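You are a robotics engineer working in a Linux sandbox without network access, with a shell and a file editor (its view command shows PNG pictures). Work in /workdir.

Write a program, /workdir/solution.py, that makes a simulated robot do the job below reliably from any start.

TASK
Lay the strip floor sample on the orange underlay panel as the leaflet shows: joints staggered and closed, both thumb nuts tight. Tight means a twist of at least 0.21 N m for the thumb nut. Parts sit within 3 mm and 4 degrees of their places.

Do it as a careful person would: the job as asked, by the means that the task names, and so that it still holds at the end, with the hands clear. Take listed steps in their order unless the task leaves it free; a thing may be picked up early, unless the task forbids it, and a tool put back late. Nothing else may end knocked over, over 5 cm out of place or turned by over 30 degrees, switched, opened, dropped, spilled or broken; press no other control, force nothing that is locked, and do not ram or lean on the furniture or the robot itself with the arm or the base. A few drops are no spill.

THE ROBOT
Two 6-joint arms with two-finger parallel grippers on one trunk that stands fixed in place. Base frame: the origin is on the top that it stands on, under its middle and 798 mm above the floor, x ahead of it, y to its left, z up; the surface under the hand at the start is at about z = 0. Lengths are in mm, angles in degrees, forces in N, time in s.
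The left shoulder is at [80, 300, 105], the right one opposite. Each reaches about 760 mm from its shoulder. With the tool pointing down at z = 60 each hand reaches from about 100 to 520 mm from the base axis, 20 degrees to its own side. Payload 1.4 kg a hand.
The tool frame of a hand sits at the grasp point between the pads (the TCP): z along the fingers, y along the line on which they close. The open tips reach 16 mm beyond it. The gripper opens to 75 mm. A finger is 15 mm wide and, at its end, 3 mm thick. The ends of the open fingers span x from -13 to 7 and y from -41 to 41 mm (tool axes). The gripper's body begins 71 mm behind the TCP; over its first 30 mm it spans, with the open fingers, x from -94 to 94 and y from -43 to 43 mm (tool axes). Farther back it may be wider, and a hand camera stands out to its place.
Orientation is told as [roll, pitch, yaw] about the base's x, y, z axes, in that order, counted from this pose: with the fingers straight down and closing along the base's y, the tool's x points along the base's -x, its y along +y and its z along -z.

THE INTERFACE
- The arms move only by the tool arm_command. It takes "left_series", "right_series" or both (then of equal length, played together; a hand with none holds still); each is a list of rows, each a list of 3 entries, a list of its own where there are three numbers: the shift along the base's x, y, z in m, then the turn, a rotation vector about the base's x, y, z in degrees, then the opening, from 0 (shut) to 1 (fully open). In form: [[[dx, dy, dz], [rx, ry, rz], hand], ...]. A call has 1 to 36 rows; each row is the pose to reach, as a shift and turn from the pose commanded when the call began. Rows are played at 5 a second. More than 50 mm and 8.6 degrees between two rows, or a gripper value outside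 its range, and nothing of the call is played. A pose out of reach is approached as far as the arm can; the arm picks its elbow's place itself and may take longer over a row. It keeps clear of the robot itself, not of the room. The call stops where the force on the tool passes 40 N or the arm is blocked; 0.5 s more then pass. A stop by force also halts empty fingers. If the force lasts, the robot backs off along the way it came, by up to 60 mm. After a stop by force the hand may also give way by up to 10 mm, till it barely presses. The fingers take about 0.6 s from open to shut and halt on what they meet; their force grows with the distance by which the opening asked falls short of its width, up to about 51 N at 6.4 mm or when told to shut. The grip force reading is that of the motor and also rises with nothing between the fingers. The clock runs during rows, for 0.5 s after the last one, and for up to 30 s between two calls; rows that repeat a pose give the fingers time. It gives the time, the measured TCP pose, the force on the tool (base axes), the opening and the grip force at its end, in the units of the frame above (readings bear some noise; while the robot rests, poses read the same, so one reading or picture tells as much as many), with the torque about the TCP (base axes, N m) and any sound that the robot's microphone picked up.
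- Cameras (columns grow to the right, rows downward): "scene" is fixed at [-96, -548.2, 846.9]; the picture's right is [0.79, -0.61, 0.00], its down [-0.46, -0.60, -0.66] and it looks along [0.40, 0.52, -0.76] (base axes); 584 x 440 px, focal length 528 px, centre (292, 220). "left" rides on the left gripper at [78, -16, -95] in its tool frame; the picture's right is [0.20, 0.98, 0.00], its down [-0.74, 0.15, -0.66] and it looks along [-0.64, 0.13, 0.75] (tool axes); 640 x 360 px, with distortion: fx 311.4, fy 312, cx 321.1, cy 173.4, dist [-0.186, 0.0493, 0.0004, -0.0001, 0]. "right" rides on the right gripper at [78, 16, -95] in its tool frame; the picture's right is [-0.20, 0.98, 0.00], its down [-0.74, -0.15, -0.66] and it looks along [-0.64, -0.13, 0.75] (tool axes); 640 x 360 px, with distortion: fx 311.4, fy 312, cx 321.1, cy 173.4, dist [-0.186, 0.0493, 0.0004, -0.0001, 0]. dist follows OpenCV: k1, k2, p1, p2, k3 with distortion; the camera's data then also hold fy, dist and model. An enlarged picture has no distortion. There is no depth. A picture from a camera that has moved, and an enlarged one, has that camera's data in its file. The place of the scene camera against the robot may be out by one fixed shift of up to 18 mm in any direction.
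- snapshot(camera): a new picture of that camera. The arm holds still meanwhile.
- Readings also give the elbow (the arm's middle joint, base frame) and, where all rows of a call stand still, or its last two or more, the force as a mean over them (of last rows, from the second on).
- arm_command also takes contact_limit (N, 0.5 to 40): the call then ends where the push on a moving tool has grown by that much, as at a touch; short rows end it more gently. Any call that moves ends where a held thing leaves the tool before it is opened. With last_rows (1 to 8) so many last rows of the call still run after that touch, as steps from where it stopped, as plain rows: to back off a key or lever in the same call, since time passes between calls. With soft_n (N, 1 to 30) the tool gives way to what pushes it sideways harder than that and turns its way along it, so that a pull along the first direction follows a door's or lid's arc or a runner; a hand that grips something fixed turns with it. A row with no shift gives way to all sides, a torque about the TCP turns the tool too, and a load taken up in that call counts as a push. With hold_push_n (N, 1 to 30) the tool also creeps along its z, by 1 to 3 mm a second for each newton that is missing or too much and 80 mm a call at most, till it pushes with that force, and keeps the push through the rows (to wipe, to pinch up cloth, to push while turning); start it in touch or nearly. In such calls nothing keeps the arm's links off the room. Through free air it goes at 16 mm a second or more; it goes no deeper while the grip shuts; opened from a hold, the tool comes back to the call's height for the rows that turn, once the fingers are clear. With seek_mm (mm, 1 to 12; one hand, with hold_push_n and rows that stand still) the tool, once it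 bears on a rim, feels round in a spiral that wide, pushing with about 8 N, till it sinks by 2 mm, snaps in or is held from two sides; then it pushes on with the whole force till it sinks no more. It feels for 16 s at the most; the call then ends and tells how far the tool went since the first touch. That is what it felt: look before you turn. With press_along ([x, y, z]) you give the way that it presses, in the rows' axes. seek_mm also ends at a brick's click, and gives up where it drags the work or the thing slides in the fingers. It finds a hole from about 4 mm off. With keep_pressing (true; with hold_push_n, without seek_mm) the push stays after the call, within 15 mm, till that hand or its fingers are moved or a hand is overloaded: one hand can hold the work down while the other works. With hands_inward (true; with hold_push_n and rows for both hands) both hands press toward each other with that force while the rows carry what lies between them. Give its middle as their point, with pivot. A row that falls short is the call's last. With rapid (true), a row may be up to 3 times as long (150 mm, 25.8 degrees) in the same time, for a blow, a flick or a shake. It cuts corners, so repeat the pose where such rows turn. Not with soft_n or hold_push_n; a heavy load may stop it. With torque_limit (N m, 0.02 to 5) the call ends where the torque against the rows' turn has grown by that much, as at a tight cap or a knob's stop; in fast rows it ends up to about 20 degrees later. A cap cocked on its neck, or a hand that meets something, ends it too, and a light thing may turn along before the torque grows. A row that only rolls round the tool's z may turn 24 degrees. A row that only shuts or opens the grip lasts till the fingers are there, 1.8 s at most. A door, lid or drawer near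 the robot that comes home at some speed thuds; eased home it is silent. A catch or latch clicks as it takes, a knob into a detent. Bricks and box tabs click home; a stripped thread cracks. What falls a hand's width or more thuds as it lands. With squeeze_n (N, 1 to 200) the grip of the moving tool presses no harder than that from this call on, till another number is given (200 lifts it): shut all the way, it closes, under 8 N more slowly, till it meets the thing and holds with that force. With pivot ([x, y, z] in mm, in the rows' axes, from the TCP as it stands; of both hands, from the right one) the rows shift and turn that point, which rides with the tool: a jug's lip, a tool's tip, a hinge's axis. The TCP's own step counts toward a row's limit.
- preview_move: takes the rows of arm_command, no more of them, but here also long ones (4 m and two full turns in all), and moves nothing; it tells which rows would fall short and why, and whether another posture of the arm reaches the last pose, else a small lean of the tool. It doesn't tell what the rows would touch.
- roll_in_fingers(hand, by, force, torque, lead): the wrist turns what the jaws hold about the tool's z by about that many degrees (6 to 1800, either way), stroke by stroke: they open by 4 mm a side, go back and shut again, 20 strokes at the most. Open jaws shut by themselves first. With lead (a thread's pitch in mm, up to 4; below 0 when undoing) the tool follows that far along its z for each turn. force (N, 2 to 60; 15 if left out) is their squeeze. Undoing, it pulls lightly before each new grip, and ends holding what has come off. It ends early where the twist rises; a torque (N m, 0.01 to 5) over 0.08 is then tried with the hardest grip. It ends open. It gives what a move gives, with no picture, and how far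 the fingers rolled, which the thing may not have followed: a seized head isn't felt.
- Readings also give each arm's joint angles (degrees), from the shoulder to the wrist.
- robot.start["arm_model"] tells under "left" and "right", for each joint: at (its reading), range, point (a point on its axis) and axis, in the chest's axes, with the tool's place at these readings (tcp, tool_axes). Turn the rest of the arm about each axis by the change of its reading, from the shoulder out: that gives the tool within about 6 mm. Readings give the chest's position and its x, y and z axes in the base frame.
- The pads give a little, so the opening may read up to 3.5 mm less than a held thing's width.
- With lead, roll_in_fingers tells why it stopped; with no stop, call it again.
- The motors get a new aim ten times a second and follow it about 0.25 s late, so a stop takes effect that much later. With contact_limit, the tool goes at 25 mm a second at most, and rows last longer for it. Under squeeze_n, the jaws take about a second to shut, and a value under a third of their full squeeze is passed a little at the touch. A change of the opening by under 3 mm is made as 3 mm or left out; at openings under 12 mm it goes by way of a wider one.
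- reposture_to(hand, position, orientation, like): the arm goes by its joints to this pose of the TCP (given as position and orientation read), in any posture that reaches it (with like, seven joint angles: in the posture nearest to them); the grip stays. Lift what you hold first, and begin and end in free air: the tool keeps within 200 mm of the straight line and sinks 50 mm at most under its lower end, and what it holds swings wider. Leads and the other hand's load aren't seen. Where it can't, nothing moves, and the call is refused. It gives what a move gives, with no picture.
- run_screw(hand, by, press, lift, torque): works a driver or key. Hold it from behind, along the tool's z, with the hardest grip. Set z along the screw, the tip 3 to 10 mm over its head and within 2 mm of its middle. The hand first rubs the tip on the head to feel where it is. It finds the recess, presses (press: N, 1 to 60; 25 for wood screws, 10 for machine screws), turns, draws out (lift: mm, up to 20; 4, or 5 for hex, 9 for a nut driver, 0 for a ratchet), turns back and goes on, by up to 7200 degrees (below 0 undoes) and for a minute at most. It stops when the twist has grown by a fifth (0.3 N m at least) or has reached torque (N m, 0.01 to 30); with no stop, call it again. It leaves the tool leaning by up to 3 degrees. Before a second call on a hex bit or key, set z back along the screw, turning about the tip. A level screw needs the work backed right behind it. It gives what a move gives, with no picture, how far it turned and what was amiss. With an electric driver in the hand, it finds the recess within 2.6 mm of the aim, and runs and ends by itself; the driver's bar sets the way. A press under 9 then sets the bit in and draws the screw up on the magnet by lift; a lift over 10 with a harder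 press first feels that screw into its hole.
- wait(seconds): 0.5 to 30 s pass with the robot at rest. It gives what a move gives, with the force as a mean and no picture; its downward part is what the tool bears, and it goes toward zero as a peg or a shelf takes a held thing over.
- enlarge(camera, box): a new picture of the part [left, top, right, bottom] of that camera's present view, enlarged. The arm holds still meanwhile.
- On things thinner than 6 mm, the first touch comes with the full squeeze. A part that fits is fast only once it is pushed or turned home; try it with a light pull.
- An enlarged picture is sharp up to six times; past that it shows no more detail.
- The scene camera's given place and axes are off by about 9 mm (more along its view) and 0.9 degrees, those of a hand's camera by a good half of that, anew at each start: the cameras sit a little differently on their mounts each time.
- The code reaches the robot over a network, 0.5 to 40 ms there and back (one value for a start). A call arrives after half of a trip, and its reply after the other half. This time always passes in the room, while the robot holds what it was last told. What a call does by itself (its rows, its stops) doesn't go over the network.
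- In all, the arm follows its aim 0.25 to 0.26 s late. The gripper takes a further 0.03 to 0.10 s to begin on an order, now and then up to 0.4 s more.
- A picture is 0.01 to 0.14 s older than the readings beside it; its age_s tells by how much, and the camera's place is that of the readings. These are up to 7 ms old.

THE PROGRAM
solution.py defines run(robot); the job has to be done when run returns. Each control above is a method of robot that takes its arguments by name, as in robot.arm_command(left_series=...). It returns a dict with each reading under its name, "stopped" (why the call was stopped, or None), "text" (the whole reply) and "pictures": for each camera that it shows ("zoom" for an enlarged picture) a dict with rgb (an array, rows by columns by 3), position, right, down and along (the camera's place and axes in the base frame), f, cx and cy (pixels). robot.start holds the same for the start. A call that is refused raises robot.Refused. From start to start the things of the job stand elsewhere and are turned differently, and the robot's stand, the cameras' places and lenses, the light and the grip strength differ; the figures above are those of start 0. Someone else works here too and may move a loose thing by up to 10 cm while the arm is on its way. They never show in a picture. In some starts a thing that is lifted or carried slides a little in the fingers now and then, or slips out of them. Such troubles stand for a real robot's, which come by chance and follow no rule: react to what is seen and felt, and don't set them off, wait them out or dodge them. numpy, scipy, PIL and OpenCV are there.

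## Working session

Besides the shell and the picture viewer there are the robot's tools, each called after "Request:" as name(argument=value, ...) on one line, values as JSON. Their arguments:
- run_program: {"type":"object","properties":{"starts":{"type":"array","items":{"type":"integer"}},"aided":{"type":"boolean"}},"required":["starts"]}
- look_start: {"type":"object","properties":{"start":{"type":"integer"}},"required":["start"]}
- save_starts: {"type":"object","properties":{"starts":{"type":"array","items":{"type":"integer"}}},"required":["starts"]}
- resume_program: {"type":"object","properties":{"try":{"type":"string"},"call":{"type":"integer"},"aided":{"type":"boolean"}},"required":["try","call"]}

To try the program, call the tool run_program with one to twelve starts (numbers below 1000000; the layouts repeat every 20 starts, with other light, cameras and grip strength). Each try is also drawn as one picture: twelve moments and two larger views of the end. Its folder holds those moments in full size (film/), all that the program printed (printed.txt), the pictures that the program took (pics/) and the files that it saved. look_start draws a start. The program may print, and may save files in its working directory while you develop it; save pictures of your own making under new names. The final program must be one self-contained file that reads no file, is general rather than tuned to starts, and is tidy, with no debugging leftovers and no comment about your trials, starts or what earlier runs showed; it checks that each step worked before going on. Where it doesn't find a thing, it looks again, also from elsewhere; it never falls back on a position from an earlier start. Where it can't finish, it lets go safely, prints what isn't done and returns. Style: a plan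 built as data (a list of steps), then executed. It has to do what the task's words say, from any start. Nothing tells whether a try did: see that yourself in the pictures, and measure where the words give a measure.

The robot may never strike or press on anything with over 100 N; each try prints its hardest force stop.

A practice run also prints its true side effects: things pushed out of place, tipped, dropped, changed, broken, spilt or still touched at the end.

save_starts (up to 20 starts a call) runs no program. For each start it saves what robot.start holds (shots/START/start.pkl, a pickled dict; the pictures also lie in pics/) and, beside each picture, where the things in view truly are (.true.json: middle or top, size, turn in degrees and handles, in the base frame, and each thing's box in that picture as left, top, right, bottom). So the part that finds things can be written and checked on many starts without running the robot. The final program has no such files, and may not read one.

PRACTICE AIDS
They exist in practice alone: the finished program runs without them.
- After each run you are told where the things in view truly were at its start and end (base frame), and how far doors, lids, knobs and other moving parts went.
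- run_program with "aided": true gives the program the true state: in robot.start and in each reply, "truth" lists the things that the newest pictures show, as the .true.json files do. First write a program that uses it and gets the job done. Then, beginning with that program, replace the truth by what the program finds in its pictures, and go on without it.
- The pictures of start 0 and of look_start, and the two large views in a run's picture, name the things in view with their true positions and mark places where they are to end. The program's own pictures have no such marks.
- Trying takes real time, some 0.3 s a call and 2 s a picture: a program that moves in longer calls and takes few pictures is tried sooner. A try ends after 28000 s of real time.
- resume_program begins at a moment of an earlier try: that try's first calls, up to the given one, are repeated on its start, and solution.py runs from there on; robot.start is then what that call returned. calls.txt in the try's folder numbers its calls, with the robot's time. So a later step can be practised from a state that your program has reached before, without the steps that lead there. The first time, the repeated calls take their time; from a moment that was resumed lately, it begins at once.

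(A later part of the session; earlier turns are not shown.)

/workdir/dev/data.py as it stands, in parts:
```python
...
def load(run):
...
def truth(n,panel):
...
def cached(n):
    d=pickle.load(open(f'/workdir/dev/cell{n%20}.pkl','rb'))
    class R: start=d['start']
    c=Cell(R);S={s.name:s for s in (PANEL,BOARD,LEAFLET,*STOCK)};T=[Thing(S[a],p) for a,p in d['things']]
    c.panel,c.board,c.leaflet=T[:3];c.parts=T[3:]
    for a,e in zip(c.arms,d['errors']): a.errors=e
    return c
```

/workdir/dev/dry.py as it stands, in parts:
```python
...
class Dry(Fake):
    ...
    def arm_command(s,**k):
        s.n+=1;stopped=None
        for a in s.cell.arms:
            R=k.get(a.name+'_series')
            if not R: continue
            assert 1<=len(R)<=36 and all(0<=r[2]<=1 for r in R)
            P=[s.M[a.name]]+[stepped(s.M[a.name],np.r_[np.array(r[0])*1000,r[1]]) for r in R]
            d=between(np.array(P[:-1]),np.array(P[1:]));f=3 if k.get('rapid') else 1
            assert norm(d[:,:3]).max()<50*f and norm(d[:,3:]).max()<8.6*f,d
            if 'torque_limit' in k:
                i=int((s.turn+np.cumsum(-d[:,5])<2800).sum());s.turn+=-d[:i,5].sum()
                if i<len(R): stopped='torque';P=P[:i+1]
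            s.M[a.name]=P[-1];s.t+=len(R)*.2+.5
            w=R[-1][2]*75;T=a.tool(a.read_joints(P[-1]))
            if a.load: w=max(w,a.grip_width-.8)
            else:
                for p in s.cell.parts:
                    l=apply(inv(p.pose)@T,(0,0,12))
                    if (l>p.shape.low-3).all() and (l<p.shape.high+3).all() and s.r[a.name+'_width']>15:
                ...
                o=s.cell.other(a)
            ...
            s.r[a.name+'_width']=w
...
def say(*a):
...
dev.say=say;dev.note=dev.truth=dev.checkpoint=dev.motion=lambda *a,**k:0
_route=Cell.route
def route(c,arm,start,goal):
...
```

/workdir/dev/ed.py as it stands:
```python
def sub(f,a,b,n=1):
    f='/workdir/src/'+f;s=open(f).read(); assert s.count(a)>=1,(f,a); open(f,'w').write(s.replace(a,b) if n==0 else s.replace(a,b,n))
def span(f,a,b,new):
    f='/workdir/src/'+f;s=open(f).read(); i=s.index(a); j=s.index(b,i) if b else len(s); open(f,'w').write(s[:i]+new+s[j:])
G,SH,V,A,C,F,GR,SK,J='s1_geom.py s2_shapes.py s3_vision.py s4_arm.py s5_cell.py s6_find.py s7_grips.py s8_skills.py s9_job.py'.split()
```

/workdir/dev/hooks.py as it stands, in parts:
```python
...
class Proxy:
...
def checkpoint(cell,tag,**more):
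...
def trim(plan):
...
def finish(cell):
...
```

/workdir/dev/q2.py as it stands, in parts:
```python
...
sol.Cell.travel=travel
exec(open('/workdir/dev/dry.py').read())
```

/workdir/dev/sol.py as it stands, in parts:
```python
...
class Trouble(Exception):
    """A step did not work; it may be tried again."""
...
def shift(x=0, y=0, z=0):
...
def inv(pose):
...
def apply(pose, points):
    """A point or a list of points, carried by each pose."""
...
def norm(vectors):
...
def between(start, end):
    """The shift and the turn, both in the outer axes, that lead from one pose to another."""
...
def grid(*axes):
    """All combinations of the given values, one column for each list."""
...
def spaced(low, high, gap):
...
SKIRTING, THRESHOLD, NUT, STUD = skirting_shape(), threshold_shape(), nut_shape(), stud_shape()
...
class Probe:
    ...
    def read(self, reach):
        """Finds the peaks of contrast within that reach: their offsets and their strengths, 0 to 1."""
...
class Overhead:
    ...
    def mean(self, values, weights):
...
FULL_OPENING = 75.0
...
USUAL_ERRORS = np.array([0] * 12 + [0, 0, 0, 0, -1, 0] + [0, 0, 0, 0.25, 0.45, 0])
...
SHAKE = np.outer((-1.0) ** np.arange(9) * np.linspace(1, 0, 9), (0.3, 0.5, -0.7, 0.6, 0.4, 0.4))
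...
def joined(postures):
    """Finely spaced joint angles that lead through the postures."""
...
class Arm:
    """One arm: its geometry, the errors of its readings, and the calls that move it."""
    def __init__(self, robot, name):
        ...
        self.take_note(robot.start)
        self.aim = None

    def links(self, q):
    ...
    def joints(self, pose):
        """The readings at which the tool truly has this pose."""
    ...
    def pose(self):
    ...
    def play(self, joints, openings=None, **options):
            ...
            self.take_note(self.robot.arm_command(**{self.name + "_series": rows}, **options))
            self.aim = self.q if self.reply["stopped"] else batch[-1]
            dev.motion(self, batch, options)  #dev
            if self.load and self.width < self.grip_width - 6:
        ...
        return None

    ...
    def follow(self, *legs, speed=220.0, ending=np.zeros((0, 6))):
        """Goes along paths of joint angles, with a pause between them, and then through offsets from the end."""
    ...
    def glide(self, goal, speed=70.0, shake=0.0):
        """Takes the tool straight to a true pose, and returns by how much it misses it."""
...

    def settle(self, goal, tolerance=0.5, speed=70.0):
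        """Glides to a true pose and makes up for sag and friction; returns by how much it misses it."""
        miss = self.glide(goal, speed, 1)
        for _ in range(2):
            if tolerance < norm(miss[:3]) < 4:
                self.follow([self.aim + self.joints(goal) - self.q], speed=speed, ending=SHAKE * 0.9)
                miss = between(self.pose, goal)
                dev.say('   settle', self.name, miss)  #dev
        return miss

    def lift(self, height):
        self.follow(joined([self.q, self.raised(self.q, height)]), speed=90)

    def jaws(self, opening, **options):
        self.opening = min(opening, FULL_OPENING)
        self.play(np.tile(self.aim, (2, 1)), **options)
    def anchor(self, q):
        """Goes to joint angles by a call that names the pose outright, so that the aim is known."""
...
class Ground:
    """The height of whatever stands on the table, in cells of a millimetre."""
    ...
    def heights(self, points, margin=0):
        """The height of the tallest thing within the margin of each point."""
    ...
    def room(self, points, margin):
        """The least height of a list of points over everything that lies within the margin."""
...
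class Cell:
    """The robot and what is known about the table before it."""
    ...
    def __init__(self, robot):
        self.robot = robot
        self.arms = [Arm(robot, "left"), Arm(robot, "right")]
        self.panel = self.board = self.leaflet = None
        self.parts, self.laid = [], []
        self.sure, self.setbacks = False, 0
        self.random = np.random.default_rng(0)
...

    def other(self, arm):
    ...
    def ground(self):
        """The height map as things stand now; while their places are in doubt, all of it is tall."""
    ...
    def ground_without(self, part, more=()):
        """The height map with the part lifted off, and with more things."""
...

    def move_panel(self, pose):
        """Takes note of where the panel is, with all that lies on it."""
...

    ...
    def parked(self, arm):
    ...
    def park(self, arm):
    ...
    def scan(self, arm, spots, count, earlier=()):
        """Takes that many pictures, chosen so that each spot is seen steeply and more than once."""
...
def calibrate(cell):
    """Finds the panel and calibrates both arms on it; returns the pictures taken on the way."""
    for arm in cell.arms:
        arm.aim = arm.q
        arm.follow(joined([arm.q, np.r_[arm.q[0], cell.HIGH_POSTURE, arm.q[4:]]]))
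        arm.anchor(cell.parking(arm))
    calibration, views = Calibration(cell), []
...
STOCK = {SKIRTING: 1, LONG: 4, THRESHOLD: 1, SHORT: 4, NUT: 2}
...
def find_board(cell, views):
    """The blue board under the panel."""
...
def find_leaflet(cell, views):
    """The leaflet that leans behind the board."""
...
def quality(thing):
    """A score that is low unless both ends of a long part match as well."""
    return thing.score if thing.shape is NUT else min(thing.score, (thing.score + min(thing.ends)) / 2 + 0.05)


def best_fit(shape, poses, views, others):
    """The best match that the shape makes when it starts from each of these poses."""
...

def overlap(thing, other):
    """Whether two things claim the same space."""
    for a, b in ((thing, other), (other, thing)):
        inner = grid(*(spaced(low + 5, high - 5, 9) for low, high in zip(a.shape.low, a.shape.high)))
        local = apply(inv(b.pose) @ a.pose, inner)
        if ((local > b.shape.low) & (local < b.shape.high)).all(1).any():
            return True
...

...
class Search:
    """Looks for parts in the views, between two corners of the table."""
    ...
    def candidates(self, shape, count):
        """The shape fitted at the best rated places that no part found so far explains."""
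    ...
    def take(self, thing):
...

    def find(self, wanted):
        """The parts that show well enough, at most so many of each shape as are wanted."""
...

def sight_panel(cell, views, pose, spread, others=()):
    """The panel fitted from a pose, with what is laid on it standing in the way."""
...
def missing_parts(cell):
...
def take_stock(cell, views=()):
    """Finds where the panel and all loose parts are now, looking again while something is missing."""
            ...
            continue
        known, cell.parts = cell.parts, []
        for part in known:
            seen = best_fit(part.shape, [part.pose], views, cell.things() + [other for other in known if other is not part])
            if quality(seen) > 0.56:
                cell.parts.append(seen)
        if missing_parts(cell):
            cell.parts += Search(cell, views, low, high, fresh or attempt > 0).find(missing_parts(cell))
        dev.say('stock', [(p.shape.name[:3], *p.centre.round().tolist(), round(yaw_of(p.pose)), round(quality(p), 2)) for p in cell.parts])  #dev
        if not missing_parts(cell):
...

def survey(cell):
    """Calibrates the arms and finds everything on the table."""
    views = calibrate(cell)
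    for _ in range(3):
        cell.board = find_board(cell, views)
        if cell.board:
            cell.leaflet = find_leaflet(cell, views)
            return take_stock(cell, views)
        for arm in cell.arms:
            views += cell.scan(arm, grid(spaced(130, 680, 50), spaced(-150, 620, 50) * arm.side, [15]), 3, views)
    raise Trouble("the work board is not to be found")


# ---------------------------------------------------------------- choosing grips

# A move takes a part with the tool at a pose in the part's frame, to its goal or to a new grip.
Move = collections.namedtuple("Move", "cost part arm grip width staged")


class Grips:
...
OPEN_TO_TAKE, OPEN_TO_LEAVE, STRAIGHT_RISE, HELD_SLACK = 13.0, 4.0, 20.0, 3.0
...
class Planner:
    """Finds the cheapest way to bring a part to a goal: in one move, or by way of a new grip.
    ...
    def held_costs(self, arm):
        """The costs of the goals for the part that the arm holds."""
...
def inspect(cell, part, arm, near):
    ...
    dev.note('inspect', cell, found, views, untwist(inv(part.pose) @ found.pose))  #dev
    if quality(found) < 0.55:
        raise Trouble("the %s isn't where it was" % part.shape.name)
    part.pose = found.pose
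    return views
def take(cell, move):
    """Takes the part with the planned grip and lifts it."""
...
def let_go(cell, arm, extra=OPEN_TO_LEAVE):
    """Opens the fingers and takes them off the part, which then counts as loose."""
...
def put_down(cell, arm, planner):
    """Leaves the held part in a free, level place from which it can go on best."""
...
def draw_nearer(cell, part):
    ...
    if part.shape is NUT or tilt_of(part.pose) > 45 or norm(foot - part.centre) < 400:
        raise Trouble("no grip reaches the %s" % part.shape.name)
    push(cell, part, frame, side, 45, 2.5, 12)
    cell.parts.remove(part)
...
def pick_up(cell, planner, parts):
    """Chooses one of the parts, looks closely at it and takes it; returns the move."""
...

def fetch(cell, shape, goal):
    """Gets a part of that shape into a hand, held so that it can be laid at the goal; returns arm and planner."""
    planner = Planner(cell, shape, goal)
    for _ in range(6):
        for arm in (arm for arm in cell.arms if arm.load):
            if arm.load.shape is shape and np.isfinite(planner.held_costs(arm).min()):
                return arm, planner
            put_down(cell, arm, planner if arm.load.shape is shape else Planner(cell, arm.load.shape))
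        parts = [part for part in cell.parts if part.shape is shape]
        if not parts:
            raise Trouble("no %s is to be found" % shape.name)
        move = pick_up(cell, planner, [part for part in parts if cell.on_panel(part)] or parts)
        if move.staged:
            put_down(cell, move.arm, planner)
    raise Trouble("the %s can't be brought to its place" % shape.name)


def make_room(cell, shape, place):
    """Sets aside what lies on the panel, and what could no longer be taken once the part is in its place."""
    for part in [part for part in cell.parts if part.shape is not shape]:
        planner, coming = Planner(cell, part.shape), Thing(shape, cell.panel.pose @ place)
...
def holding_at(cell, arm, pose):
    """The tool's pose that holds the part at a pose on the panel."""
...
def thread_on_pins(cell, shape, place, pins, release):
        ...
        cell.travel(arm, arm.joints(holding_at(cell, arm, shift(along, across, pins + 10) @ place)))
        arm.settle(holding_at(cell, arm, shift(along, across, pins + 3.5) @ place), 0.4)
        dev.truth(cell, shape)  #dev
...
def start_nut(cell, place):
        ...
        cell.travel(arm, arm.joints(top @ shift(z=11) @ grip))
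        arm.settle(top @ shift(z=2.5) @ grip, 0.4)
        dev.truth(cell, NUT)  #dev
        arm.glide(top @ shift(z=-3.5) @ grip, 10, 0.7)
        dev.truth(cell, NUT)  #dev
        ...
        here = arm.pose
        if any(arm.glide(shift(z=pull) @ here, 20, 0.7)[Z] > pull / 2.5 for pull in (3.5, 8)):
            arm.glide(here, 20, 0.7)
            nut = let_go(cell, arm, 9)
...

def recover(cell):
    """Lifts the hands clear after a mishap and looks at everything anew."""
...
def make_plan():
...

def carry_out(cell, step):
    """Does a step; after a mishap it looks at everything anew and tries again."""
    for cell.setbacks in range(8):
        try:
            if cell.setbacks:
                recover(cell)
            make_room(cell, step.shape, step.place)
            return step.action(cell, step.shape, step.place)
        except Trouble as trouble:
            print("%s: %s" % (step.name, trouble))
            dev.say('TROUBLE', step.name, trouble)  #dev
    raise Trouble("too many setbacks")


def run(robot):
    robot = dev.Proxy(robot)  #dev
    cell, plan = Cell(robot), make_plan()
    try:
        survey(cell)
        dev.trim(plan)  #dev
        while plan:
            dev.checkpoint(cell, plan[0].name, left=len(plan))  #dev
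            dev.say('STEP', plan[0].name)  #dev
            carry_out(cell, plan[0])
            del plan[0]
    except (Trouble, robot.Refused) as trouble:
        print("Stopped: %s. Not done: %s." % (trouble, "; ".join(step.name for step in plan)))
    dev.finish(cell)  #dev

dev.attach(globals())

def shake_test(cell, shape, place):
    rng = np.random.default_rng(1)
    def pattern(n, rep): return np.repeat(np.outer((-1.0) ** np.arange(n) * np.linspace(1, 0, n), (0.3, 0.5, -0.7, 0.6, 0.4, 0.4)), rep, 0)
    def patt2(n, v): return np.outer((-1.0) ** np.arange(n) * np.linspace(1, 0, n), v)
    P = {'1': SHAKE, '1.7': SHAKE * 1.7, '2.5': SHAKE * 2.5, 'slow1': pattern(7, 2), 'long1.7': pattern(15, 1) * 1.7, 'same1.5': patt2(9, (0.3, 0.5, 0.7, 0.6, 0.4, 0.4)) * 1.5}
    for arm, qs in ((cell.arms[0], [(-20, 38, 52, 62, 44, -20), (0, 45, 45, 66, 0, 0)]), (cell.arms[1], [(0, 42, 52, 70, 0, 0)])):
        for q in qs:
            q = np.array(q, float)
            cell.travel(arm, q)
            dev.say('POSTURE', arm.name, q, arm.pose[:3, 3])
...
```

```bash
cd /workdir && cat > /tmp/e2.py <<'EOF'
import sys; sys.path.insert(0,'/workdir/dev')
from ed import *
span(A,'    def settle(','    def lift(','''    def settle(self, goal, tolerance=0.5, speed=70.0):
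        """Glides to a true pose in free air, and learns from the miss where the motors aim; returns the miss."""
        miss = self.glide(goal, speed, 1)
        for last in (False, False, False, True):
            if norm(miss[:3]) > 6:
                break
            self.aim = (self.aim + self.q) / 2
            if last or norm(miss[:3]) < tolerance:
                break
            self.follow([self.joints(goal)], speed=speed, ending=SHAKE)
            miss = between(self.pose, goal)
            dev.say('   settle', self.name, miss)  #dev
        return miss

''')
sub(J,'''        arm.settle(top @ shift(z=2.5) @ grip, 0.4)
        dev.truth(cell, NUT)  #dev
''','''        arm.settle(top @ shift(z=3) @ grip, 1)
        lag = max(arm.glide(top @ shift(z=10) @ grip, 20, 0.7)[Z], 0)
        arm.settle(top @ shift(z=2.5) @ grip, 0.6)
        dev.truth(cell, NUT)  #dev
''')
sub(J,'''        if any(arm.glide(shift(z=pull) @ here, 20, 0.7)[Z] > pull / 2.5 for pull in (3.5, 8)):
''','''        if arm.glide(shift(z=lag + 6) @ here, 20, 0.7)[Z] > lag + 3.2:
''')
sub(J,"arm.settle(holding_at(cell, arm, shift(along, across, pins + 3.5) @ place), 0.4)","arm.settle(holding_at(cell, arm, shift(along, across, pins + 3.5) @ place), 0.6)")
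span(SK,'def fetch(','def make_room(','''def fetch(cell, shape, goal):
    """Gets a part of that shape into a hand, held so that it can be laid at the goal; returns arm and planner."""
    for _ in range(6):
        for arm in (arm for arm in cell.arms if arm.load):
            planner = Planner(cell, arm.load.shape, goal if arm.load.shape is shape else None)
            if arm.load.shape is shape and np.isfinite(planner.held_costs(arm).min()):
                return arm, planner
            put_down(cell, arm, planner)
        parts = [part for part in cell.parts if part.shape is shape]
        if not parts:
            raise Trouble("no %s is to be found" % shape.name)
        on_panel = [part for part in parts if cell.on_panel(part)][:1]
        planner = Planner(cell, shape, goal, cell.ground_without(*on_panel) if on_panel else None)
        move = pick_up(cell, planner, on_panel or parts)
        if move.staged:
            put_down(cell, move.arm, planner)
    raise Trouble("the %s can't be brought to its place" % shape.name)


''')
# phantoms
sub(F,'''    """A score that is low unless both ends of a long part match as well."""
    return thing.score if thing.shape is NUT else min(thing.score, (thing.score + min(thing.ends)) / 2 + 0.05)
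''','''    """A score that is low unless much of a nut shows, or both ends of a long part match as well."""
    if thing.shape is NUT:
        return thing.score * min(thing.seen / 60, 1)
    return min(thing.score, (thing.score + min(thing.ends)) / 2 + 0.05)
''')
sub(F,'''def overlap(thing, other):
    """Whether two things claim the same space."""
    for a, b in ((thing, other), (other, thing)):
        inner = grid(*(spaced(low + 5, high - 5, 9) for low, high in zip(a.shape.low, a.shape.high)))
        local = apply(inv(b.pose) @ a.pose, inner)
''','''def inner_points(thing):
    return apply(thing.pose, grid(*(spaced(low + 5, high - 5, 9) for low, high in zip(thing.shape.low, thing.shape.high))))


def overlap(thing, other):
    """Whether two things claim the same space."""
    for a, b in ((thing, other), (other, thing)):
        local = apply(inv(b.pose), inner_points(a))
''')
span(F,'    def find(self, wanted):','def sight_panel(','''    def credit(self, thing):
        """The quality of a match; less where a close look has found nothing, and none inside the ground."""
        points = inner_points(thing)
        if (points[:, Z] < self.ground.heights(points)).mean() > 0.3:
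            return 0
        return quality(thing) - 0.12 * any(overlap(thing, other) for other in self.cell.disproved[-3:])

    def find(self, wanted, doubtful):
        """The parts that show well enough, at most so many of each shape as are wanted."""
        for shape in (shape for shape in STOCK if wanted.get(shape)):
            things = list(self.candidates(shape, wanted[shape])) + [thing for thing in doubtful if thing.shape is shape]
            for thing in sorted(things, key=self.credit, reverse=True):
                if (self.credit(thing) > 0.54 and sum(other.shape is shape for other in self.found) < wanted[shape]
                        and not any(overlap(thing, other) for other in self.cell.parts + self.cell.laid + self.found)):
                    self.take(thing)
        return self.found


''')
sub(F,'''        known, cell.parts = cell.parts, []
        for part in known:
            seen = best_fit(part.shape, [part.pose], views, cell.things() + [other for other in known if other is not part])
            if quality(seen) > 0.56:
                cell.parts.append(seen)
        if missing_parts(cell):
            cell.parts += Search(cell, views, low, high, fresh or attempt > 0).find(missing_parts(cell))
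''','''        known = [best_fit(part.shape, [part.pose], views, [other for other in cell.things() if other is not part])
                 for part in cell.parts]
        cell.parts = [part for part in known if quality(part) > 0.66]
        if missing_parts(cell):
            search = Search(cell, views, low, high, fresh or attempt > 0)
            cell.parts += search.find(missing_parts(cell), [part for part in known if part not in cell.parts])
''')
sub(C,'''        self.parts, self.laid = [], []
''','''        self.parts, self.laid, self.disproved = [], [], []
''')
sub(C,'''    def move_panel(self, pose):''','''    def give_up(self, part, reason):
        """Takes a part off the list of those whose places are known."""
        self.parts.remove(part)
        self.disproved.append(part)
        raise Trouble(reason % part.shape.name)

    def move_panel(self, pose):''')
sub(SK,'''    if quality(found) < 0.55:
        raise Trouble("the %s isn't where it was" % part.shape.name)
''','''    if quality(found) < 0.55:
        cell.give_up(part, "the %s isn't where it was")
''')
sub(SK,'''        raise Trouble("no grip reaches the %s" % part.shape.name)
''','''        cell.give_up(part, "no grip reaches the %s")
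''')
span(J,'def carry_out(',None,'''def carry_out(cell, step):
    """Does a step; after a mishap it looks at everything anew and tries again."""
    for cell.setbacks in range(8):
        try:
            if cell.setbacks:
                recover(cell)
            make_room(cell, step.shape, step.place)
            return step.action(cell, step.shape, step.place)
        except cell.mishaps as trouble:
            print("%s: %s" % (step.name, trouble))
            dev.say('TROUBLE', step.name, trouble)  #dev
    raise Trouble("too many setbacks")


def withdraw(cell, arm):
    """Puts down what the hand still holds, if need be right below it, and takes the hand away."""
    try:
        if arm.load:
            put_down(cell, arm, Planner(cell, arm.load.shape))
    except cell.mishaps:
        if arm.load:
            corners = apply(arm.pose, arm.load.corners)
            arm.glide(shift(z=-Ground(cell.things(), bare=True).room(corners, 0)) @ arm.pose, 40)
            let_go(cell, arm)
    lift_clear(cell, arm)
    cell.park(arm)


def run(robot):
    robot = dev.Proxy(robot)  #dev
    cell, plan = Cell(robot), make_plan()
    try:
        survey(cell)
        dev.trim(plan)  #dev
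        while plan:
            dev.checkpoint(cell, plan[0].name, left=len(plan))  #dev
            dev.say('STEP', plan[0].name)  #dev
            carry_out(cell, plan[0])
            del plan[0]
        print("The floor sample is laid, and both thumb nuts are tight.")
    except cell.mishaps as trouble:
        print("Stopped: %s. Not done: %s." % (trouble, "; ".join(step.name for step in plan)))
    for arm in sorted(cell.arms, key=cell.parked):
        try:
            withdraw(cell, arm)
        except cell.mishaps as trouble:
            print("The %s hand is not clear: %s." % (arm.name, trouble))
    dev.finish(cell)  #dev
''')
span(J,'def recover(','Step = ','''def lift_clear(cell, arm):
    """Lifts a hand a little; fingers that may be round a part which they don't carry are opened first."""
    if not cell.parked(arm):
        if not arm.load and 8 < arm.width < FULL_OPENING - 4:
            arm.jaws(arm.width + 2 * OPEN_TO_LEAVE)
        arm.lift(25)


def recover(cell):
    """Lifts the hands clear after a mishap and looks at everything anew."""
    for arm in cell.arms:
        lift_clear(cell, arm)
    cell.sure = False
    for arm in sorted(cell.arms, key=lambda arm: -arm.pose[Z, 3]):
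        cell.park(arm)
    for arm in cell.arms:
        arm.anchor(arm.aim)
    take_stock(cell)


''')
sub(J,"arm.jaws(arm.width + 2 * OPEN_TO_LEAVE)","arm.jaws(arm.width + OPEN_TO_LEAVE + 3)")
sub(C,'''        self.robot = robot
        self.arms =''','''        self.robot, self.mishaps = robot, (Trouble, robot.Refused, np.linalg.LinAlgError)
        self.arms =''')
span(F,'def survey(',None,'''def survey(cell):
    """Calibrates the arms and finds everything on the table."""
    for last in (False, False, True):
        try:
            views = calibrate(cell)
            break
        except cell.mishaps as trouble:
            if last:
                raise
            print("Calibrating anew: %s" % trouble)
    for _ in range(3):
        cell.board = find_board(cell, views)
        if cell.board:
            cell.leaflet = find_leaflet(cell, views)
            return take_stock(cell, views)
        for arm in cell.arms:
            views += cell.scan(arm, grid(spaced(130, 680, 50), spaced(-150, 620, 50) * arm.side, [15]), 3, views)
    raise Trouble("the work board is not to be found")
''')
sub(C,'''    for arm in cell.arms:
        arm.aim = arm.q
        arm.follow(joined([arm.q, np.r_[arm.q[0], cell.HIGH_POSTURE, arm.q[4:]]]))
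''','''    cell.panel = None
    for arm in cell.arms:
        arm.errors, arm.calibrated = USUAL_ERRORS, False
        arm.follow(joined([arm.q, np.r_[arm.q[0], cell.HIGH_POSTURE, arm.q[4:]]]))
''')
sub(A,'''        self.aim = None
''','''        self.aim = self.q
''')
s=open('/workdir/dev/dry.py').read()
s=s.replace("            s.M[a.name]=P[-1];s.t","            s.r[a.name+'_torque']=[0,0,.5*(s.turn>2750)]\n            if a.load and a.load.shape is NUT and len(R)>5 and d[:,5].sum()<-50 and norm(d[:,:3].sum(0))<30 and a.pose[2,3]<90: s.caught=a.name\n            if not a.load and getattr(s,'caught',0)==a.name: s.caught=None\n            s.M[a.name]=P[-1];s.t")
s=s.replace("_route=Cell.route","_glide=Arm.glide\ndef glide(a,goal,speed=70.,shake=0.):\n    m=_glide(a,goal,speed,shake)\n    return m+(0,0,6,0,0,0) if getattr(rb,'caught',0)==a.name and speed==20 else m\nArm.glide=glide\n_route=Cell.route")
open('/workdir/dev/dry.py','w').write(s)
EOF
python3 /tmp/e2.py && python3 build.py && cd dev && export OMP_NUM_THREADS=1 OPENBLAS_NUM_THREADS=1 && cat data.py | head -40 && (python3 dry.py 0 9 -q 2>&1 | tail -20)
```

```text
import pickle,glob,json,numpy as np,sol,re
from sol import *
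from mont import mont
def load(run):
    if isinstance(run,int): run=sorted(glob.glob(f'/workdir/runs/*_start{run}/survey.pkl'))[-1]
    d=pickle.load(open(run,'rb'))
    class R: start=d['start']
    c=Cell(R);c.panel=Thing(PANEL,d['panel'])
    for a,e in zip(c.arms,d['errors']): a.errors=e
    V=[]
    for v in d['views']:
        a=c.arms[v['arm']=='right'];w=View(v['pic'],a.camera(v['q']));w.arm,w.q=a,v['q'];w.cover(a.blinds(),2);V.append(w)
    return c,V,d
AB={'long floor strip':LONG,'short floor strip':SHORT,'skirting board':SKIRTING,'threshold bar':THRESHOLD,'thumb nut':NUT,'blue work board':BOARD,'strip floor leaflet':LEAFLET}
def truth(n,panel):
    T={}
    for c in ['scene','left','right']:
        for t in json.load(open(f'/workdir/shots/{n%20}/pics/000_{c}.true.json'))['things']: T[t['name'],tuple(t['centre'])]=t
    p=[t for t in T.values() if t['name']=='underlay panel'][0]
    G=levelled(panel,0)@inv(flat(p['centre'][0],p['centre'][1],0,p['yaw']))
    return [(AB[t['name']],apply(G,t['centre']),t['yaw']+yaw_of(G),t['tilt']) for t in T.values() if t['name'] in AB]
def crops(things,views,n=4,size=200,scale=2,others=()):
    ims=[]
    for v in best_views(things[0],views,n):
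        px=v.pixels(things[0].corners);cx=(px.min(0)+px.max(0))/2;r=max((px.max(0)-px.min(0)).max()/2+10,30);s=size*scale/2/r
        im=dev.draw(v,things,s,others=others)
        M=np.float32([[1,0,size*scale/2-cx[0]*s],[0,1,size*scale/2-cx[1]*s]]);ims.append(cv2.warpAffine(im,M,(size*scale,)*2))
    return ims+[np.zeros((size*scale,size*scale,3),np.uint8)]*(n-len(ims))
def cached(n):
    d=pickle.load(open(f'/workdir/dev/cell{n%20}.pkl','rb'))
    class R: start=d['start']
    c=Cell(R);S={s.name:s for s in (PANEL,BOARD,LEAFLET,*STOCK)};T=[Thing(S[a],p) for a,p in d['things']]
    c.panel,c.board,c.leaflet=T[:3];c.parts=T[3:]
    for a,e in zip(c.arms,d['errors']): a.errors=e
    return c
Traceback (most recent call last):
  File "/workdir/dev/dry.py", line 70, in <module>
    c=cached(n);c.sure=True;rb=Dry(c);t=time.time();print('layout',n)
  File "/workdir/dev/data.py", line 32, in cached
    c=Cell(R);S={s.name:s for s in (PANEL,BOARD,LEAFLET,*STOCK)};T=[Thing(S[a],p) for a,p in d['things']]
  File "/workdir/dev/sol.py", line 936, in __init__
    self.robot, self.mishaps = robot, (Trouble, robot.Refused, np.linalg.LinAlgError)
                                                ^^^^^^^^^^^^^
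AttributeError: type object 'R' has no attribute 'Refused'
```

```bash
cd /workdir/dev && export OMP_NUM_THREADS=1 OPENBLAS_NUM_THREADS=1 && sed -i "s/class R: start=d\['start'\]/class R: start=d['start'];Refused=KeyError/" data.py && (python3 dry.py 0 9 -q 2>&1 | tail -20) ; cat rc.py; ls
```

```text
layout 0
   move thumb nut left 22.1 True
   move thumb nut left 22.1 True
   calls 384 pics 88 t 1141 cpu 25
layout 9
   move long strip left 13.6 True
   move long strip left 13.6 True
   move skirting left 29.5 True
   move skirting left 29.5 True
   calls 400 pics 92 t 1183 cpu 25
from data import *
def cell_at(f):
    c_=pickle.load(open(f,'rb'));d=pickle.load(open('/workdir/dev/cell0.pkl','rb'))
    class R: start=dict(d['start'],pictures=c_['pictures'])
    c=Cell(R);S={s.name:s for s in (PANEL,BOARD,LEAFLET,*STOCK)};un=lambda t: t and Thing(S[t[0]],t[1])
    c.panel,c.board,c.leaflet=map(un,c_['fix']);c.parts=list(map(un,c_['parts']));c.laid=list(map(un,c_['laid']));c.sure=True
    for a,d in zip(c.arms,c_['arms']): a.__dict__.update(d);a.load=un(d['load']);a.q=a.aim
    return c,c_
__pycache__
c1.py
c2.py
c3.py
c4.py
cache.py
calib.py
cell0.pkl
cell1.pkl
cell10.pkl
cell11.pkl
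cell12.pkl
cell13.pkl
cell14.pkl
cell15.pkl
cell2.pkl
cell3.pkl
cell4.pkl
cell5.pkl
cell6.pkl
cell7.pkl
cell8.pkl
cell9.pkl
d1.py
d2.py
d3.py
d4.py
data.py
det.sh
dry.py
ed.py
f1.py
f2.py
fake.py
hooks.py
k1.py
k2.py
lg
lib.py
m1.py
models.py
mont.py
p1.py
plan_pic.py
q1.py
q2.py
q3.py
q4.py
q5.py
q6.py
q7.py
rc.py
recal.py
rect.py
sol.py
t1.py
t2.py
t3.py
t4.py
t5.py
t6.py
t7.py
t8.py
vis.py
x_fine.py
x_nut.py
x_nut2.py
x_prev.py
x_shake.py
x_strips.py
x_survey.py
```

```bash
cd /workdir/dev && cat det.sh cache.py; cat f2.py | head -40
```

```text
cd /workdir; export OMP_NUM_THREADS=1 OPENBLAS_NUM_THREADS=1; python3 build.py lib; cd dev; (python3 d2.py 100 101 102 103 104 105 106 107 > /tmp/a.txt 2>&1 &  python3 d2.py 108 109 110 111 112 113 114 115 > /tmp/b.txt 2>&1; wait); cat /tmp/a.txt /tmp/b.txt
from data import *
import sys
dev.say=lambda *a: 0
for n in map(int,sys.argv[1:]):
    c,V,d=load(n);c.board=find_board(c,V);c.leaflet=find_leaflet(c,V);m=c.board.centre
    F=Search(c,V,m-(330,620,0),m+(380,620,0),False).find(STOCK)
    pickle.dump(dict(start={k:v for k,v in d['start'].items()},errors=d['errors'],things=[(t.shape.name,t.pose) for t in c.fixtures()+F]),open(f'/workdir/dev/cell{n%20}.pkl','wb'))
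    print(n,len(F),end='; ')
from data import *
from scipy.optimize import least_squares
S=[]
for n in range(100,116):
    c,V,d=load(n)
    for a in c.arms:
        vs=[v for v in V if v.arm is a];g=[]
        for v in vs:
            I=np.log(v.rgb.astype(np.float32)+25);g.append(np.sqrt((cv2.Sobel(I,-1,1,0)**2+cv2.Sobel(I,-1,0,1)**2).sum(2)))
        S.append(dict(G=np.median(g,0),v=vs[0],mount=a.mount,e=a.errors[6:12].copy(),e0=a.errors[6:12].copy()))
P=np.array([(7,2.2,15.5),(7,5.5,-14),(7,19,-48)]);Q=np.array([(-5,0,16),(-13,0,9),(-24,0,-2),(-38,0,-22),(-52,0,-48)],float)
def samples(P,Q):
    A=np.r_[P[:-1],Q[:-1]];B=np.r_[P[1:],Q[1:]];f=np.linspace(.12,.88,8)[:,None,None]
    p=(A+(B-A)*f).reshape(-1,3);t=np.tile(unit(B-A),(8,1))
    p=p+(0,74.9/2,0);return np.r_[p,p*(1,-1,1)],np.r_[t,t*(1,-1,1)]
def unpack(x): return x[:9].reshape(3,3),np.c_[x[9:14],np.zeros(5),Q[:,2]]
x=np.r_[P.ravel(),Q[:,0]];x0=x.copy()
for it,R in enumerate((6,4,3,2,2)):
    p,t=samples(*unpack(x));obs=[]
    for s in S:
        Ci=inv(s['mount']@twist(s['e']));uv=s['v'].lens(apply(Ci,p));n=unit(s['v'].lens(apply(Ci,p+t*.1))-uv)[:,::-1]*(1,-1)
        o=np.arange(-R,R+.01,.1);g=cv2.remap(s['G'].astype(np.float32),(uv[:,None]+n[:,None]*o[:,None]).astype(np.float32),None,cv2.INTER_CUBIC)
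        j=g.argmax(1);ok=(j>0)&(j<len(o)-1)&(uv[:,1]<310);obs.append((uv+n*o[j][:,None],n,ok))
    U,N,OK=[np.array(a) for a in zip(*obs)];MO=np.array([s['mount'] for s in S]);E0=np.array([s['e0'] for s in S])
    def res(y,parts=False):
        p,_=samples(*unpack(y[:14]));e=y[14:].reshape(-1,6)
        r=((S[0]['v'].lens(apply(inv(MO@twist(e)),p))-U)*N).sum(-1)*OK
        if parts: return r
        return np.r_[r.ravel()/2,((e-E0)/(.6,.6,.6,.15,.15,.15)).ravel(),(y[:14]-x0)/3]
    y=least_squares(res,np.r_[x,np.ravel([s['e'] for s in S])],loss='soft_l1',max_nfev=15).x;x=y[:14]
    for s,e in zip(S,y[14:].reshape(-1,6)): s['e']=e
    r=res(y,True);print(it,np.abs(r[OK]).mean(),OK.mean())
print(*unpack(x));dE=np.array([s['e']-s['e0'] for s in S]);print(dE.mean(0),dE.std(0));print(dE[24:26])
print(np.abs(r).reshape(32,2,8,6).mean((0,2)))
ims=[]
for s in(S[0],S[25]):
    im=cv2.resize(cv2.cvtColor(np.clip(s['G']*100,0,255).astype(np.uint8),8),None,fx=2,fy=2)
    for u in s['v'].lens(apply(inv(s['mount']@twist(s['e'])),p)): cv2.circle(im,tuple((u*2+1).astype(int)),2,(0,0,255),-1)
    ims.append(im[220:660,140:1160])
mont(ims,1)
```

```bash
cd /workdir/dev && cat d2.py; sed -i 's/\.find(STOCK)/.find(STOCK,[])/' d2.py cache.py; timeout 560 bash det.sh | cut -c1-220
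```

```text
from data import *
import time,sys
dev.say=lambda *a: 0
for n in map(int,sys.argv[1:]):
    c,V,d=load(n);t=time.time();T=truth(n,c.panel.pose);dev.G['cand']=[]
    c.board=find_board(c,V);c.leaflet=find_leaflet(c,V);t1=time.time()-t
    m=c.board.centre
    F=Search(c,V,m-(330,620,0),m+(380,620,0),False).find(STOCK);C=dev.G['cand']
    out=[]
    for sh in STOCK:
        o=[]
        for x in [x for x in F if x.shape is sh]+sorted([x for x in C if x.shape is sh and not any(overlap(x,f) for f in F)],key=lambda x:-quality(x))[:1]:
            tt=min([y for y in T if y[0] is sh],key=lambda y:norm(y[1]-x.centre));e=norm(tt[1]-x.centre)
            dy=(yaw_of(x.pose)-tt[2]+180)%360-180 if sh is not NUT else 0;dt=tilt_of(x.pose)-tt[3]
            o.append((f"{quality(x)*100:.0f}" if x in F else f"({quality(x)*100:.0f})")+(f"[{e:.0f}mm {dy:.0f}d t{dt:.0f}]" if x in F and (e>4.5 or abs(dy)>2.5 or abs(dt)>5) else ''))
        out.append(sh.name[:3]+' '+' '.join(o)+(' MISSING' if sum(x.shape is sh for x in F)<STOCK[sh] else ''))
    print(n,f'{time.time()-t:.0f}s',' | '.join(out),flush=True)
100 16s ski 79 | lon 78 77 75 73 (38) | thr 80 (50) | sho 79 74 73 71 | thu 81 72 (37)
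101 14s ski 76 | lon 76 73 71 70 | thr 72 (47) | sho 74 74 74 66 (39) | thu 83 80 (42)
102 16s ski 71 | lon 78 77 71 71 | thr 73 | sho 82 81 79 73 | thu 77 68 (47)
103 16s ski 68 | lon 81 79 73 71[6mm -180d t0] | thr 75 (43) | sho 82 77 77 74 | thu 78 70 (39)
104 19s ski 78 | lon 82 80 76 68 | thr 75 (47) | sho 80 77 72 71 | thu 78 65 (41)
105 15s ski 82 | lon 87 85 84 73 | thr 82 | sho 81 78 74 70 | thu 82 78 (49)
106 16s ski 74 | lon 81 78 75 72 (40) | thr 78 | sho 77 72 69 67 | thu 78 (76) MISSING
107 17s ski 74 (37) | lon 84 80 78 77 | thr 74 (44) | sho 78 77 73 70 | thu 72 68 (39)
108 15s ski 76 | lon 80 79 79 74 | thr 76 (30) | sho 86 80 77 77[3mm -180d t1] | thu 80 72 (50)
109 14s ski 78 | lon 85 85 83 72 | thr 85 (47) | sho 75 73 72 70[6mm 179d t1] | thu 84 75 (39)
110 16s ski 75 | lon 84 75 74 73 | thr 88 | sho 84 80 80 80 | thu 88 82 (45)
111 17s ski 71 | lon 77 74 72 71 (34) | thr 67 (36) | sho 75 72 70 68 | thu 74 65 (41)
112 18s ski 70 (39) | lon 83 78 69 69 | thr 71 (45) | sho 73 73 73 71[5mm 1d t1] | thu 75[6mm 0d t-0] 64 (36)
113 15s ski 59 | lon 81 77 76 71[5mm 179d t0] | thr 80 | sho 79 78 72 72 | thu 79 68[5mm 0d t-0] (42)
114 13s ski 80 | lon 81 80 78 78 | thr 77 (42) | sho 79 79 77 74 | thu 81 72 (45)
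115 17s ski 75 (36) | lon 83 74 72 65 | thr 62 (44) | sho 82 73 72 70 | thu 80 70 (37)
```

```bash
cd /workdir && python3 - <<'EOF'
import sys; sys.path.insert(0,'/workdir/dev')
from ed import *
sub(F,"(points[:, Z] < self.ground.heights(points)).mean() > 0.3","(points[:, Z] + 5 < self.ground.heights(points)).mean() > 0.3")
EOF
python3 build.py && cd dev && export OMP_NUM_THREADS=1 OPENBLAS_NUM_THREADS=1 && python3 d2.py 106
```

```text
106 16s ski 74 | lon 81 78 75 72 (40) | thr 78 | sho 77 72 69 67 | thu 78 76[7mm 0d t3] (48)
```

Request:
run_program(starts=[216,217,218,219,209,214], aided=true)

```text
start 216: the program ran to its end; ended at 2098 s after 969 calls; force stops 0; side effects: none; picture: runs/023_start216/film.png
truly, at the start (base frame, mm): underlay panel middle [391.0, 0.0, 36.0], turned -90.0 degrees; long floor strip middle [227.0, 205.0, 18.0], turned -150.0 degrees; short floor strip middle [188.0, -128.0, 16.0], turned -166.0 degrees; short floor strip middle [357.0, -211.0, 18.0], turned -89.0 degrees; long floor strip middle [357.0, 236.0, 18.0], turned -91.0 degrees; long floor strip middle [438.0, 236.0, 18.0], turned -90.0 degrees; short floor strip middle [439.0, -211.0, 18.0], turned -89.0 degrees; short floor strip middle [563.0, -280.0, 18.0], turned 163.0 degrees; long floor strip middle [521.0, 236.0, 18.0], turned -89.0 degrees; skirting board middle [377.0, 349.0, 34.0], turned 0.0 degrees; threshold bar middle [389.0, -395.0, 17.0], turned -107.0 degrees; thumb nut middle [281.0, 301.0, 16.0], turned 102.0 degrees; thumb nut middle [279.0, -334.0, 16.0], turned 90.0 degrees; blue work board middle [392.0, 0.0, 5.0], turned -90.0 degrees; spirit level middle [680.0, -565.0, 26.0], turned 0.0 degrees; strip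 floor leaflet middle [730.0, 11.0, 133.0], turned -84.0 degrees
truly, at the end (base frame, mm): underlay panel middle [392.0, 0.0, 36.0], turned -90.0 degrees; long floor strip middle [427.0, -47.0, 41.0], turned -90.0 degrees; short floor strip middle [427.0, 74.0, 41.0], turned -90.0 degrees; short floor strip middle [472.0, -73.0, 41.0], turned -90.0 degrees; long floor strip middle [472.0, 48.0, 41.0], turned -90.0 degrees; long floor strip middle [382.0, 48.0, 41.0], turned -90.0 degrees; short floor strip middle [382.0, -72.0, 41.0], turned -90.0 degrees; short floor strip middle [337.0, 74.0, 41.0], turned -90.0 degrees; long floor strip middle [337.0, -46.0, 41.0], turned -90.0 degrees; skirting board middle [503.0, 1.0, 75.0], turned -90.0 degrees; threshold bar middle [292.0, 0.0, 41.0], turned -90.0 degrees; thumb nut middle [281.0, 301.0, 16.0], turned 102.0 degrees
row 2, right strip: the long strip slipped out of the fingers
skirting: the panel isn't where it was
threshold bar: the threshold bar doesn't go right down
threshold bar: the threshold bar doesn't go right down
threshold bar: no threshold bar is to be found
threshold bar: no threshold bar is to be found
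threshold bar: no threshold bar is to be found
threshold bar: no threshold bar is to be found
threshold bar: no threshold bar is to be found
threshold bar: no threshold bar is to be found
Stopped: too many setbacks. Not done: threshold bar; left thumb nut; right thumb nut.
cpu 249.4

start 217: the program ran to its end; ended at 1536 s after 713 calls; force stops 0; side effects: none; picture: runs/023_start217/film.png
truly, at the start (base frame, mm): underlay panel middle [391.0, -100.0, 36.0], turned -90.0 degrees; long floor strip middle [216.0, 160.0, 18.0], turned 58.0 degrees; short floor strip middle [223.0, -311.0, 18.0], turned -70.0 degrees; short floor strip middle [192.0, -158.0, 17.0], turned -145.0 degrees; long floor strip middle [357.0, 136.0, 18.0], turned -91.0 degrees; long floor strip middle [438.0, 136.0, 18.0], turned -90.0 degrees; short floor strip middle [507.0, -301.0, 18.0], turned 130.0 degrees; short floor strip middle [446.0, -481.0, 18.0], turned -3.0 degrees; long floor strip middle [521.0, 136.0, 18.0], turned -89.0 degrees; skirting board middle [412.0, 295.0, 25.0], turned -1.0 degrees; threshold bar middle [377.0, -416.0, 18.0], turned 0.0 degrees; thumb nut middle [595.0, 176.0, 8.0], turned -163.0 degrees; thumb nut middle [573.0, -388.0, 16.0], turned 136.0 degrees; blue work board middle [392.0, -100.0, 5.0], turned -90.0 degrees; strip floor leaflet middle [725.0, -139.0, 133.0], turned -95.0 degrees
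truly, at the end (base frame, mm): underlay panel middle [392.0, -99.0, 36.0], turned -90.0 degrees; long floor strip middle [428.0, -146.0, 41.0], turned -90.0 degrees; short floor strip middle [383.0, -171.0, 41.0], turned -90.0 degrees; short floor strip middle [428.0, -26.0, 41.0], turned -90.0 degrees; long floor strip middle [473.0, -51.0, 41.0], turned -90.0 degrees; long floor strip middle [383.0, -51.0, 41.0], turned -90.0 degrees; long floor strip middle [338.0, -146.0, 41.0], turned -90.0 degrees; skirting board middle [503.0, -99.0, 75.0], turned -90.0 degrees; threshold bar middle [293.0, -99.0, 41.0], turned -90.0 degrees; thumb nut middle [292.0, -189.0, 57.0], turned 158.0 degrees
row 2, left strip: the fingers don't get down round the short strip
threshold bar: the fingers don't get down round the threshold bar
The floor sample is laid, and both thumb nuts are tight.
cpu 82.2

start 218: the program ran to its end; ended at 1793 s after 867 calls; force stops 0; side effects: none; picture: runs/023_start218/film.png
truly, at the start (base frame, mm): underlay panel middle [428.0, 13.0, 36.0], turned 3.0 degrees; long floor strip middle [196.0, 167.0, 16.0], turned -91.0 degrees; short floor strip middle [314.0, -165.0, 18.0], turned -172.0 degrees; long floor strip middle [357.0, 236.0, 18.0], turned -91.0 degrees; long floor strip middle [438.0, 236.0, 18.0], turned -90.0 degrees; short floor strip middle [189.0, -21.0, 16.0], turned 109.0 degrees; short floor strip middle [515.0, -228.0, 18.0], turned 150.0 degrees; long floor strip middle [521.0, 236.0, 18.0], turned -89.0 degrees; skirting board middle [342.0, 367.0, 34.0], turned -16.0 degrees; threshold bar middle [370.0, -370.0, 18.0], turned -28.0 degrees; thumb nut middle [547.0, 352.0, 16.0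], turned -90.0 degrees; thumb nut middle [540.0, -347.0, 16.0], turned 3.0 degrees; blue work board middle [392.0, 0.0, 5.0], turned -90.0 degrees; spirit level middle [680.0, -565.0, 26.0], turned 0.0 degrees; strip floor leaflet middle [725.0, -38.0, 133.0], turned -98.0 degrees
truly, at the end (base frame, mm): underlay panel middle [428.0, 13.0, 36.0], turned 2.0 degrees; long floor strip middle [477.0, -40.0, 41.0], turned 2.0 degrees; short floor strip middle [353.0, 45.0, 41.0], turned 2.0 degrees; short floor strip middle [357.0, -45.0, 41.0], turned 2.0 degrees; long floor strip middle [376.0, 91.0, 41.0], turned 2.0 degrees; long floor strip middle [473.0, 50.0, 41.0], turned 2.0 degrees; short floor strip middle [498.0, 97.0, 41.0], turned 2.0 degrees; short floor strip middle [500.0, 6.0, 41.0], turned 2.0 degrees; long floor strip middle [380.0, 1.0, 41.0], turned 2.0 degrees; skirting board middle [424.0, 124.0, 75.0], turned 2.0 degrees; threshold bar middle [432.0, -87.0, 41.0], turned 2.0 degrees; thumb nut middle [522.0, -83.0, 57.0], turned -46.0 degrees; thumb nut middle [342.0, -91.0, 57.0], turned 66.0 degrees
row 1, right strip: the fingers don't get down beside the short strip
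row 4, right strip: the long strip slipped out of the fingers
right thumb nut: the thumb nut isn't where it was
The floor sample is laid, and both thumb nuts are tight.
cpu 93.5

start 219: the program ran to its end; ended at 3231 s after 1553 calls; force stops 0; side effects: none; picture: runs/023_start219/film.png
truly, at the start (base frame, mm): underlay panel middle [448.0, -167.0, 36.0], turned 89.0 degrees; long floor strip middle [185.0, 95.0, 16.0], turned -16.0 degrees; short floor strip middle [222.0, -365.0, 18.0], turned 172.0 degrees; short floor strip middle [357.0, -361.0, 18.0], turned -89.0 degrees; long floor strip middle [357.0, 86.0, 18.0], turned -91.0 degrees; long floor strip middle [438.0, 86.0, 18.0], turned -90.0 degrees; short floor strip middle [457.0, -370.0, 18.0], turned 150.0 degrees; short floor strip middle [588.0, -403.0, 17.0], turned -171.0 degrees; long floor strip middle [521.0, 86.0, 18.0], turned -89.0 degrees; skirting board middle [377.0, 199.0, 34.0], turned 0.0 degrees; threshold bar middle [337.0, -548.0, 17.0], turned 43.0 degrees; thumb nut middle [552.0, 237.0, 12.0], turned 179.0 degrees; thumb nut middle [554.0, -518.0, 16.0], turned -120.0 degrees; blue work board middle [392.0, -150.0, 5.0], turned -90.0 degrees; strip floor leaflet middle [719.0, -78.0, 133.0], turned -88.0 degrees
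truly, at the end (base frame, mm): underlay panel middle [448.0, -167.0, 36.0], turned 89.0 degrees; long floor strip middle [93.0, 108.0, 9.0], turned -15.0 degrees; short floor strip middle [411.0, -240.0, 41.0], turned 89.0 degrees; short floor strip middle [368.0, -92.0, 41.0], turned 89.0 degrees; long floor strip middle [366.0, -214.0, 41.0], turned 89.0 degrees; long floor strip middle [413.0, -118.0, 41.0], turned 89.0 degrees; short floor strip middle [459.0, -94.0, 41.0], turned 89.0 degrees; short floor strip middle [243.0, -194.0, 18.0], turned 77.0 degrees; long floor strip middle [456.0, -216.0, 41.0], turned 89.0 degrees; skirting board middle [377.0, 199.0, 34.0], turned 0.0 degrees; threshold bar middle [337.0, -549.0, 17.0], turned 43.0 degrees; thumb nut middle [552.0, 238.0, 11.0], turned 179.0 degrees; thumb nut middle [554.0, -518.0, 16.0], turned -120.0 degrees
row 1, left strip: the long strip isn't where it was
row 3, left strip: the long strip slipped out of the fingers
row 4, left strip: the short strip isn't where it was
row 4, left strip: the short strip slipped out of the fingers
row 4, left strip: the short strip can't be brought to its place
row 4, left strip: the short strip can't be brought to its place
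row 4, left strip: the short strip can't be brought to its place
row 4, left strip: the short strip can't be brought to its place
row 4, left strip: the short strip can't be brought to its place
row 4, left strip: the short strip can't be brought to its place
Stopped: too many setbacks. Not done: row 4, left strip; row 4, right strip; skirting; threshold bar; left thumb nut; right thumb nut.
cpu 391.1

start 209: the program ran to its end; ended at 1923 s after 906 calls; force stops 0; side effects: none; picture: runs/023_start209/film.png
truly, at the start (base frame, mm): underlay panel middle [384.0, -68.0, 36.0], turned -89.0 degrees; long floor strip middle [224.0, 245.0, 18.0], turned 120.0 degrees; short floor strip middle [256.0, -314.0, 18.0], turned 92.0 degrees; short floor strip middle [201.0, -127.0, 18.0], turned 67.0 degrees; long floor strip middle [343.0, 167.0, 18.0], turned -90.0 degrees; long floor strip middle [425.0, 169.0, 18.0], turned -89.0 degrees; short floor strip middle [462.0, -312.0, 18.0], turned -3.0 degrees; short floor strip middle [574.0, -390.0, 18.0], turned 67.0 degrees; long floor strip middle [507.0, 171.0, 18.0], turned -87.0 degrees; skirting board middle [414.0, 342.0, 11.0], turned -177.0 degrees; threshold bar middle [347.0, -409.0, 18.0], turned -179.0 degrees; thumb nut middle [577.0, 184.0, 9.0], turned -165.0 degrees; thumb nut middle [366.0, -317.0, 16.0], turned -42.0 degrees; blue work board middle [384.0, -68.0, 5.0], turned -89.0 degrees; strip floor leaflet middle [738.0, -30.0, 133.0], turned -86.0 degrees; spirit level middle [680.0, -615.0, 26.0], turned 0.0 degrees
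truly, at the end (base frame, mm): underlay panel middle [387.0, -71.0, 36.0], turned -87.0 degrees; long floor strip middle [336.0, -121.0, 41.0], turned -87.0 degrees; short floor strip middle [419.0, 4.0, 41.0], turned -87.0 degrees; short floor strip middle [472.0, -138.0, 41.0], turned -87.0 degrees; long floor strip middle [465.0, -18.0, 41.0], turned -87.0 degrees; long floor strip middle [426.0, -116.0, 41.0], turned -87.0 degrees; short floor strip middle [382.0, -143.0, 41.0], turned -87.0 degrees; short floor strip middle [329.0, -1.0, 41.0], turned -87.0 degrees; long floor strip middle [375.0, -24.0, 41.0], turned -87.0 degrees; skirting board middle [498.0, -65.0, 75.0], turned -87.0 degrees; threshold bar middle [288.0, -77.0, 41.0], turned -86.0 degrees; thumb nut middle [293.0, -167.0, 57.0], turned 174.0 degrees; thumb nut middle [282.0, 12.0, 57.0], turned 6.0 degrees
skirting: the skirting isn't where it was
skirting: no skirting is to be found
skirting: the skirting isn't where it was
right thumb nut: the way is out of the left arm's reach
The floor sample is laid, and both thumb nuts are tight.
cpu 181.7

start 214: the program ran to its end; ended at 1661 s after 790 calls; force stops 0; side effects: none; picture: runs/023_start214/film.png
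truly, at the start (base frame, mm): underlay panel middle [391.0, -50.0, 36.0], turned -90.0 degrees; long floor strip middle [274.0, 186.0, 18.0], turned -91.0 degrees; short floor strip middle [196.0, -199.0, 17.0], turned 132.0 degrees; short floor strip middle [357.0, -261.0, 18.0], turned -89.0 degrees; long floor strip middle [357.0, 186.0, 18.0], turned -91.0 degrees; long floor strip middle [438.0, 186.0, 18.0], turned -90.0 degrees; short floor strip middle [439.0, -261.0, 18.0], turned -89.0 degrees; short floor strip middle [520.0, -261.0, 18.0], turned -90.0 degrees; long floor strip middle [521.0, 186.0, 18.0], turned -89.0 degrees; skirting board middle [329.0, 376.0, 11.0], turned -6.0 degrees; threshold bar middle [377.0, -366.0, 18.0], turned 0.0 degrees; thumb nut middle [591.0, 193.0, 9.0], turned -13.0 degrees; thumb nut middle [532.0, -441.0, 9.0], turned 129.0 degrees; blue work board middle [392.0, -50.0, 5.0], turned -90.0 degrees; strip floor leaflet middle [732.0, -77.0, 133.0], turned -93.0 degrees; spirit level middle [680.0, -615.0, 26.0], turned 0.0 degrees
truly, at the end (base frame, mm): underlay panel middle [391.0, -49.0, 36.0], turned -91.0 degrees; long floor strip middle [426.0, -96.0, 41.0], turned -91.0 degrees; short floor strip middle [337.0, 25.0, 41.0], turned -91.0 degrees; short floor strip middle [471.0, -121.0, 41.0], turned -91.0 degrees; long floor strip middle [472.0, -1.0, 41.0], turned -91.0 degrees; long floor strip middle [382.0, 0.0, 41.0], turned -91.0 degrees; short floor strip middle [427.0, 24.0, 41.0], turned -91.0 degrees; short floor strip middle [381.0, -121.0, 41.0], turned -91.0 degrees; long floor strip middle [336.0, -95.0, 41.0], turned -91.0 degrees; skirting board middle [502.0, -50.0, 75.0], turned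 -91.0 degrees; threshold bar middle [291.0, -48.0, 41.0], turned -90.0 degrees; thumb nut middle [290.0, -138.0, 57.0], turned -52.0 degrees; thumb nut middle [292.0, 42.0, 57.0], turned -82.0 degrees
skirting: the skirting isn't where it was
skirting: the skirting isn't where it was
The floor sample is laid, and both thumb nuts are tight.
cpu 93.8
```

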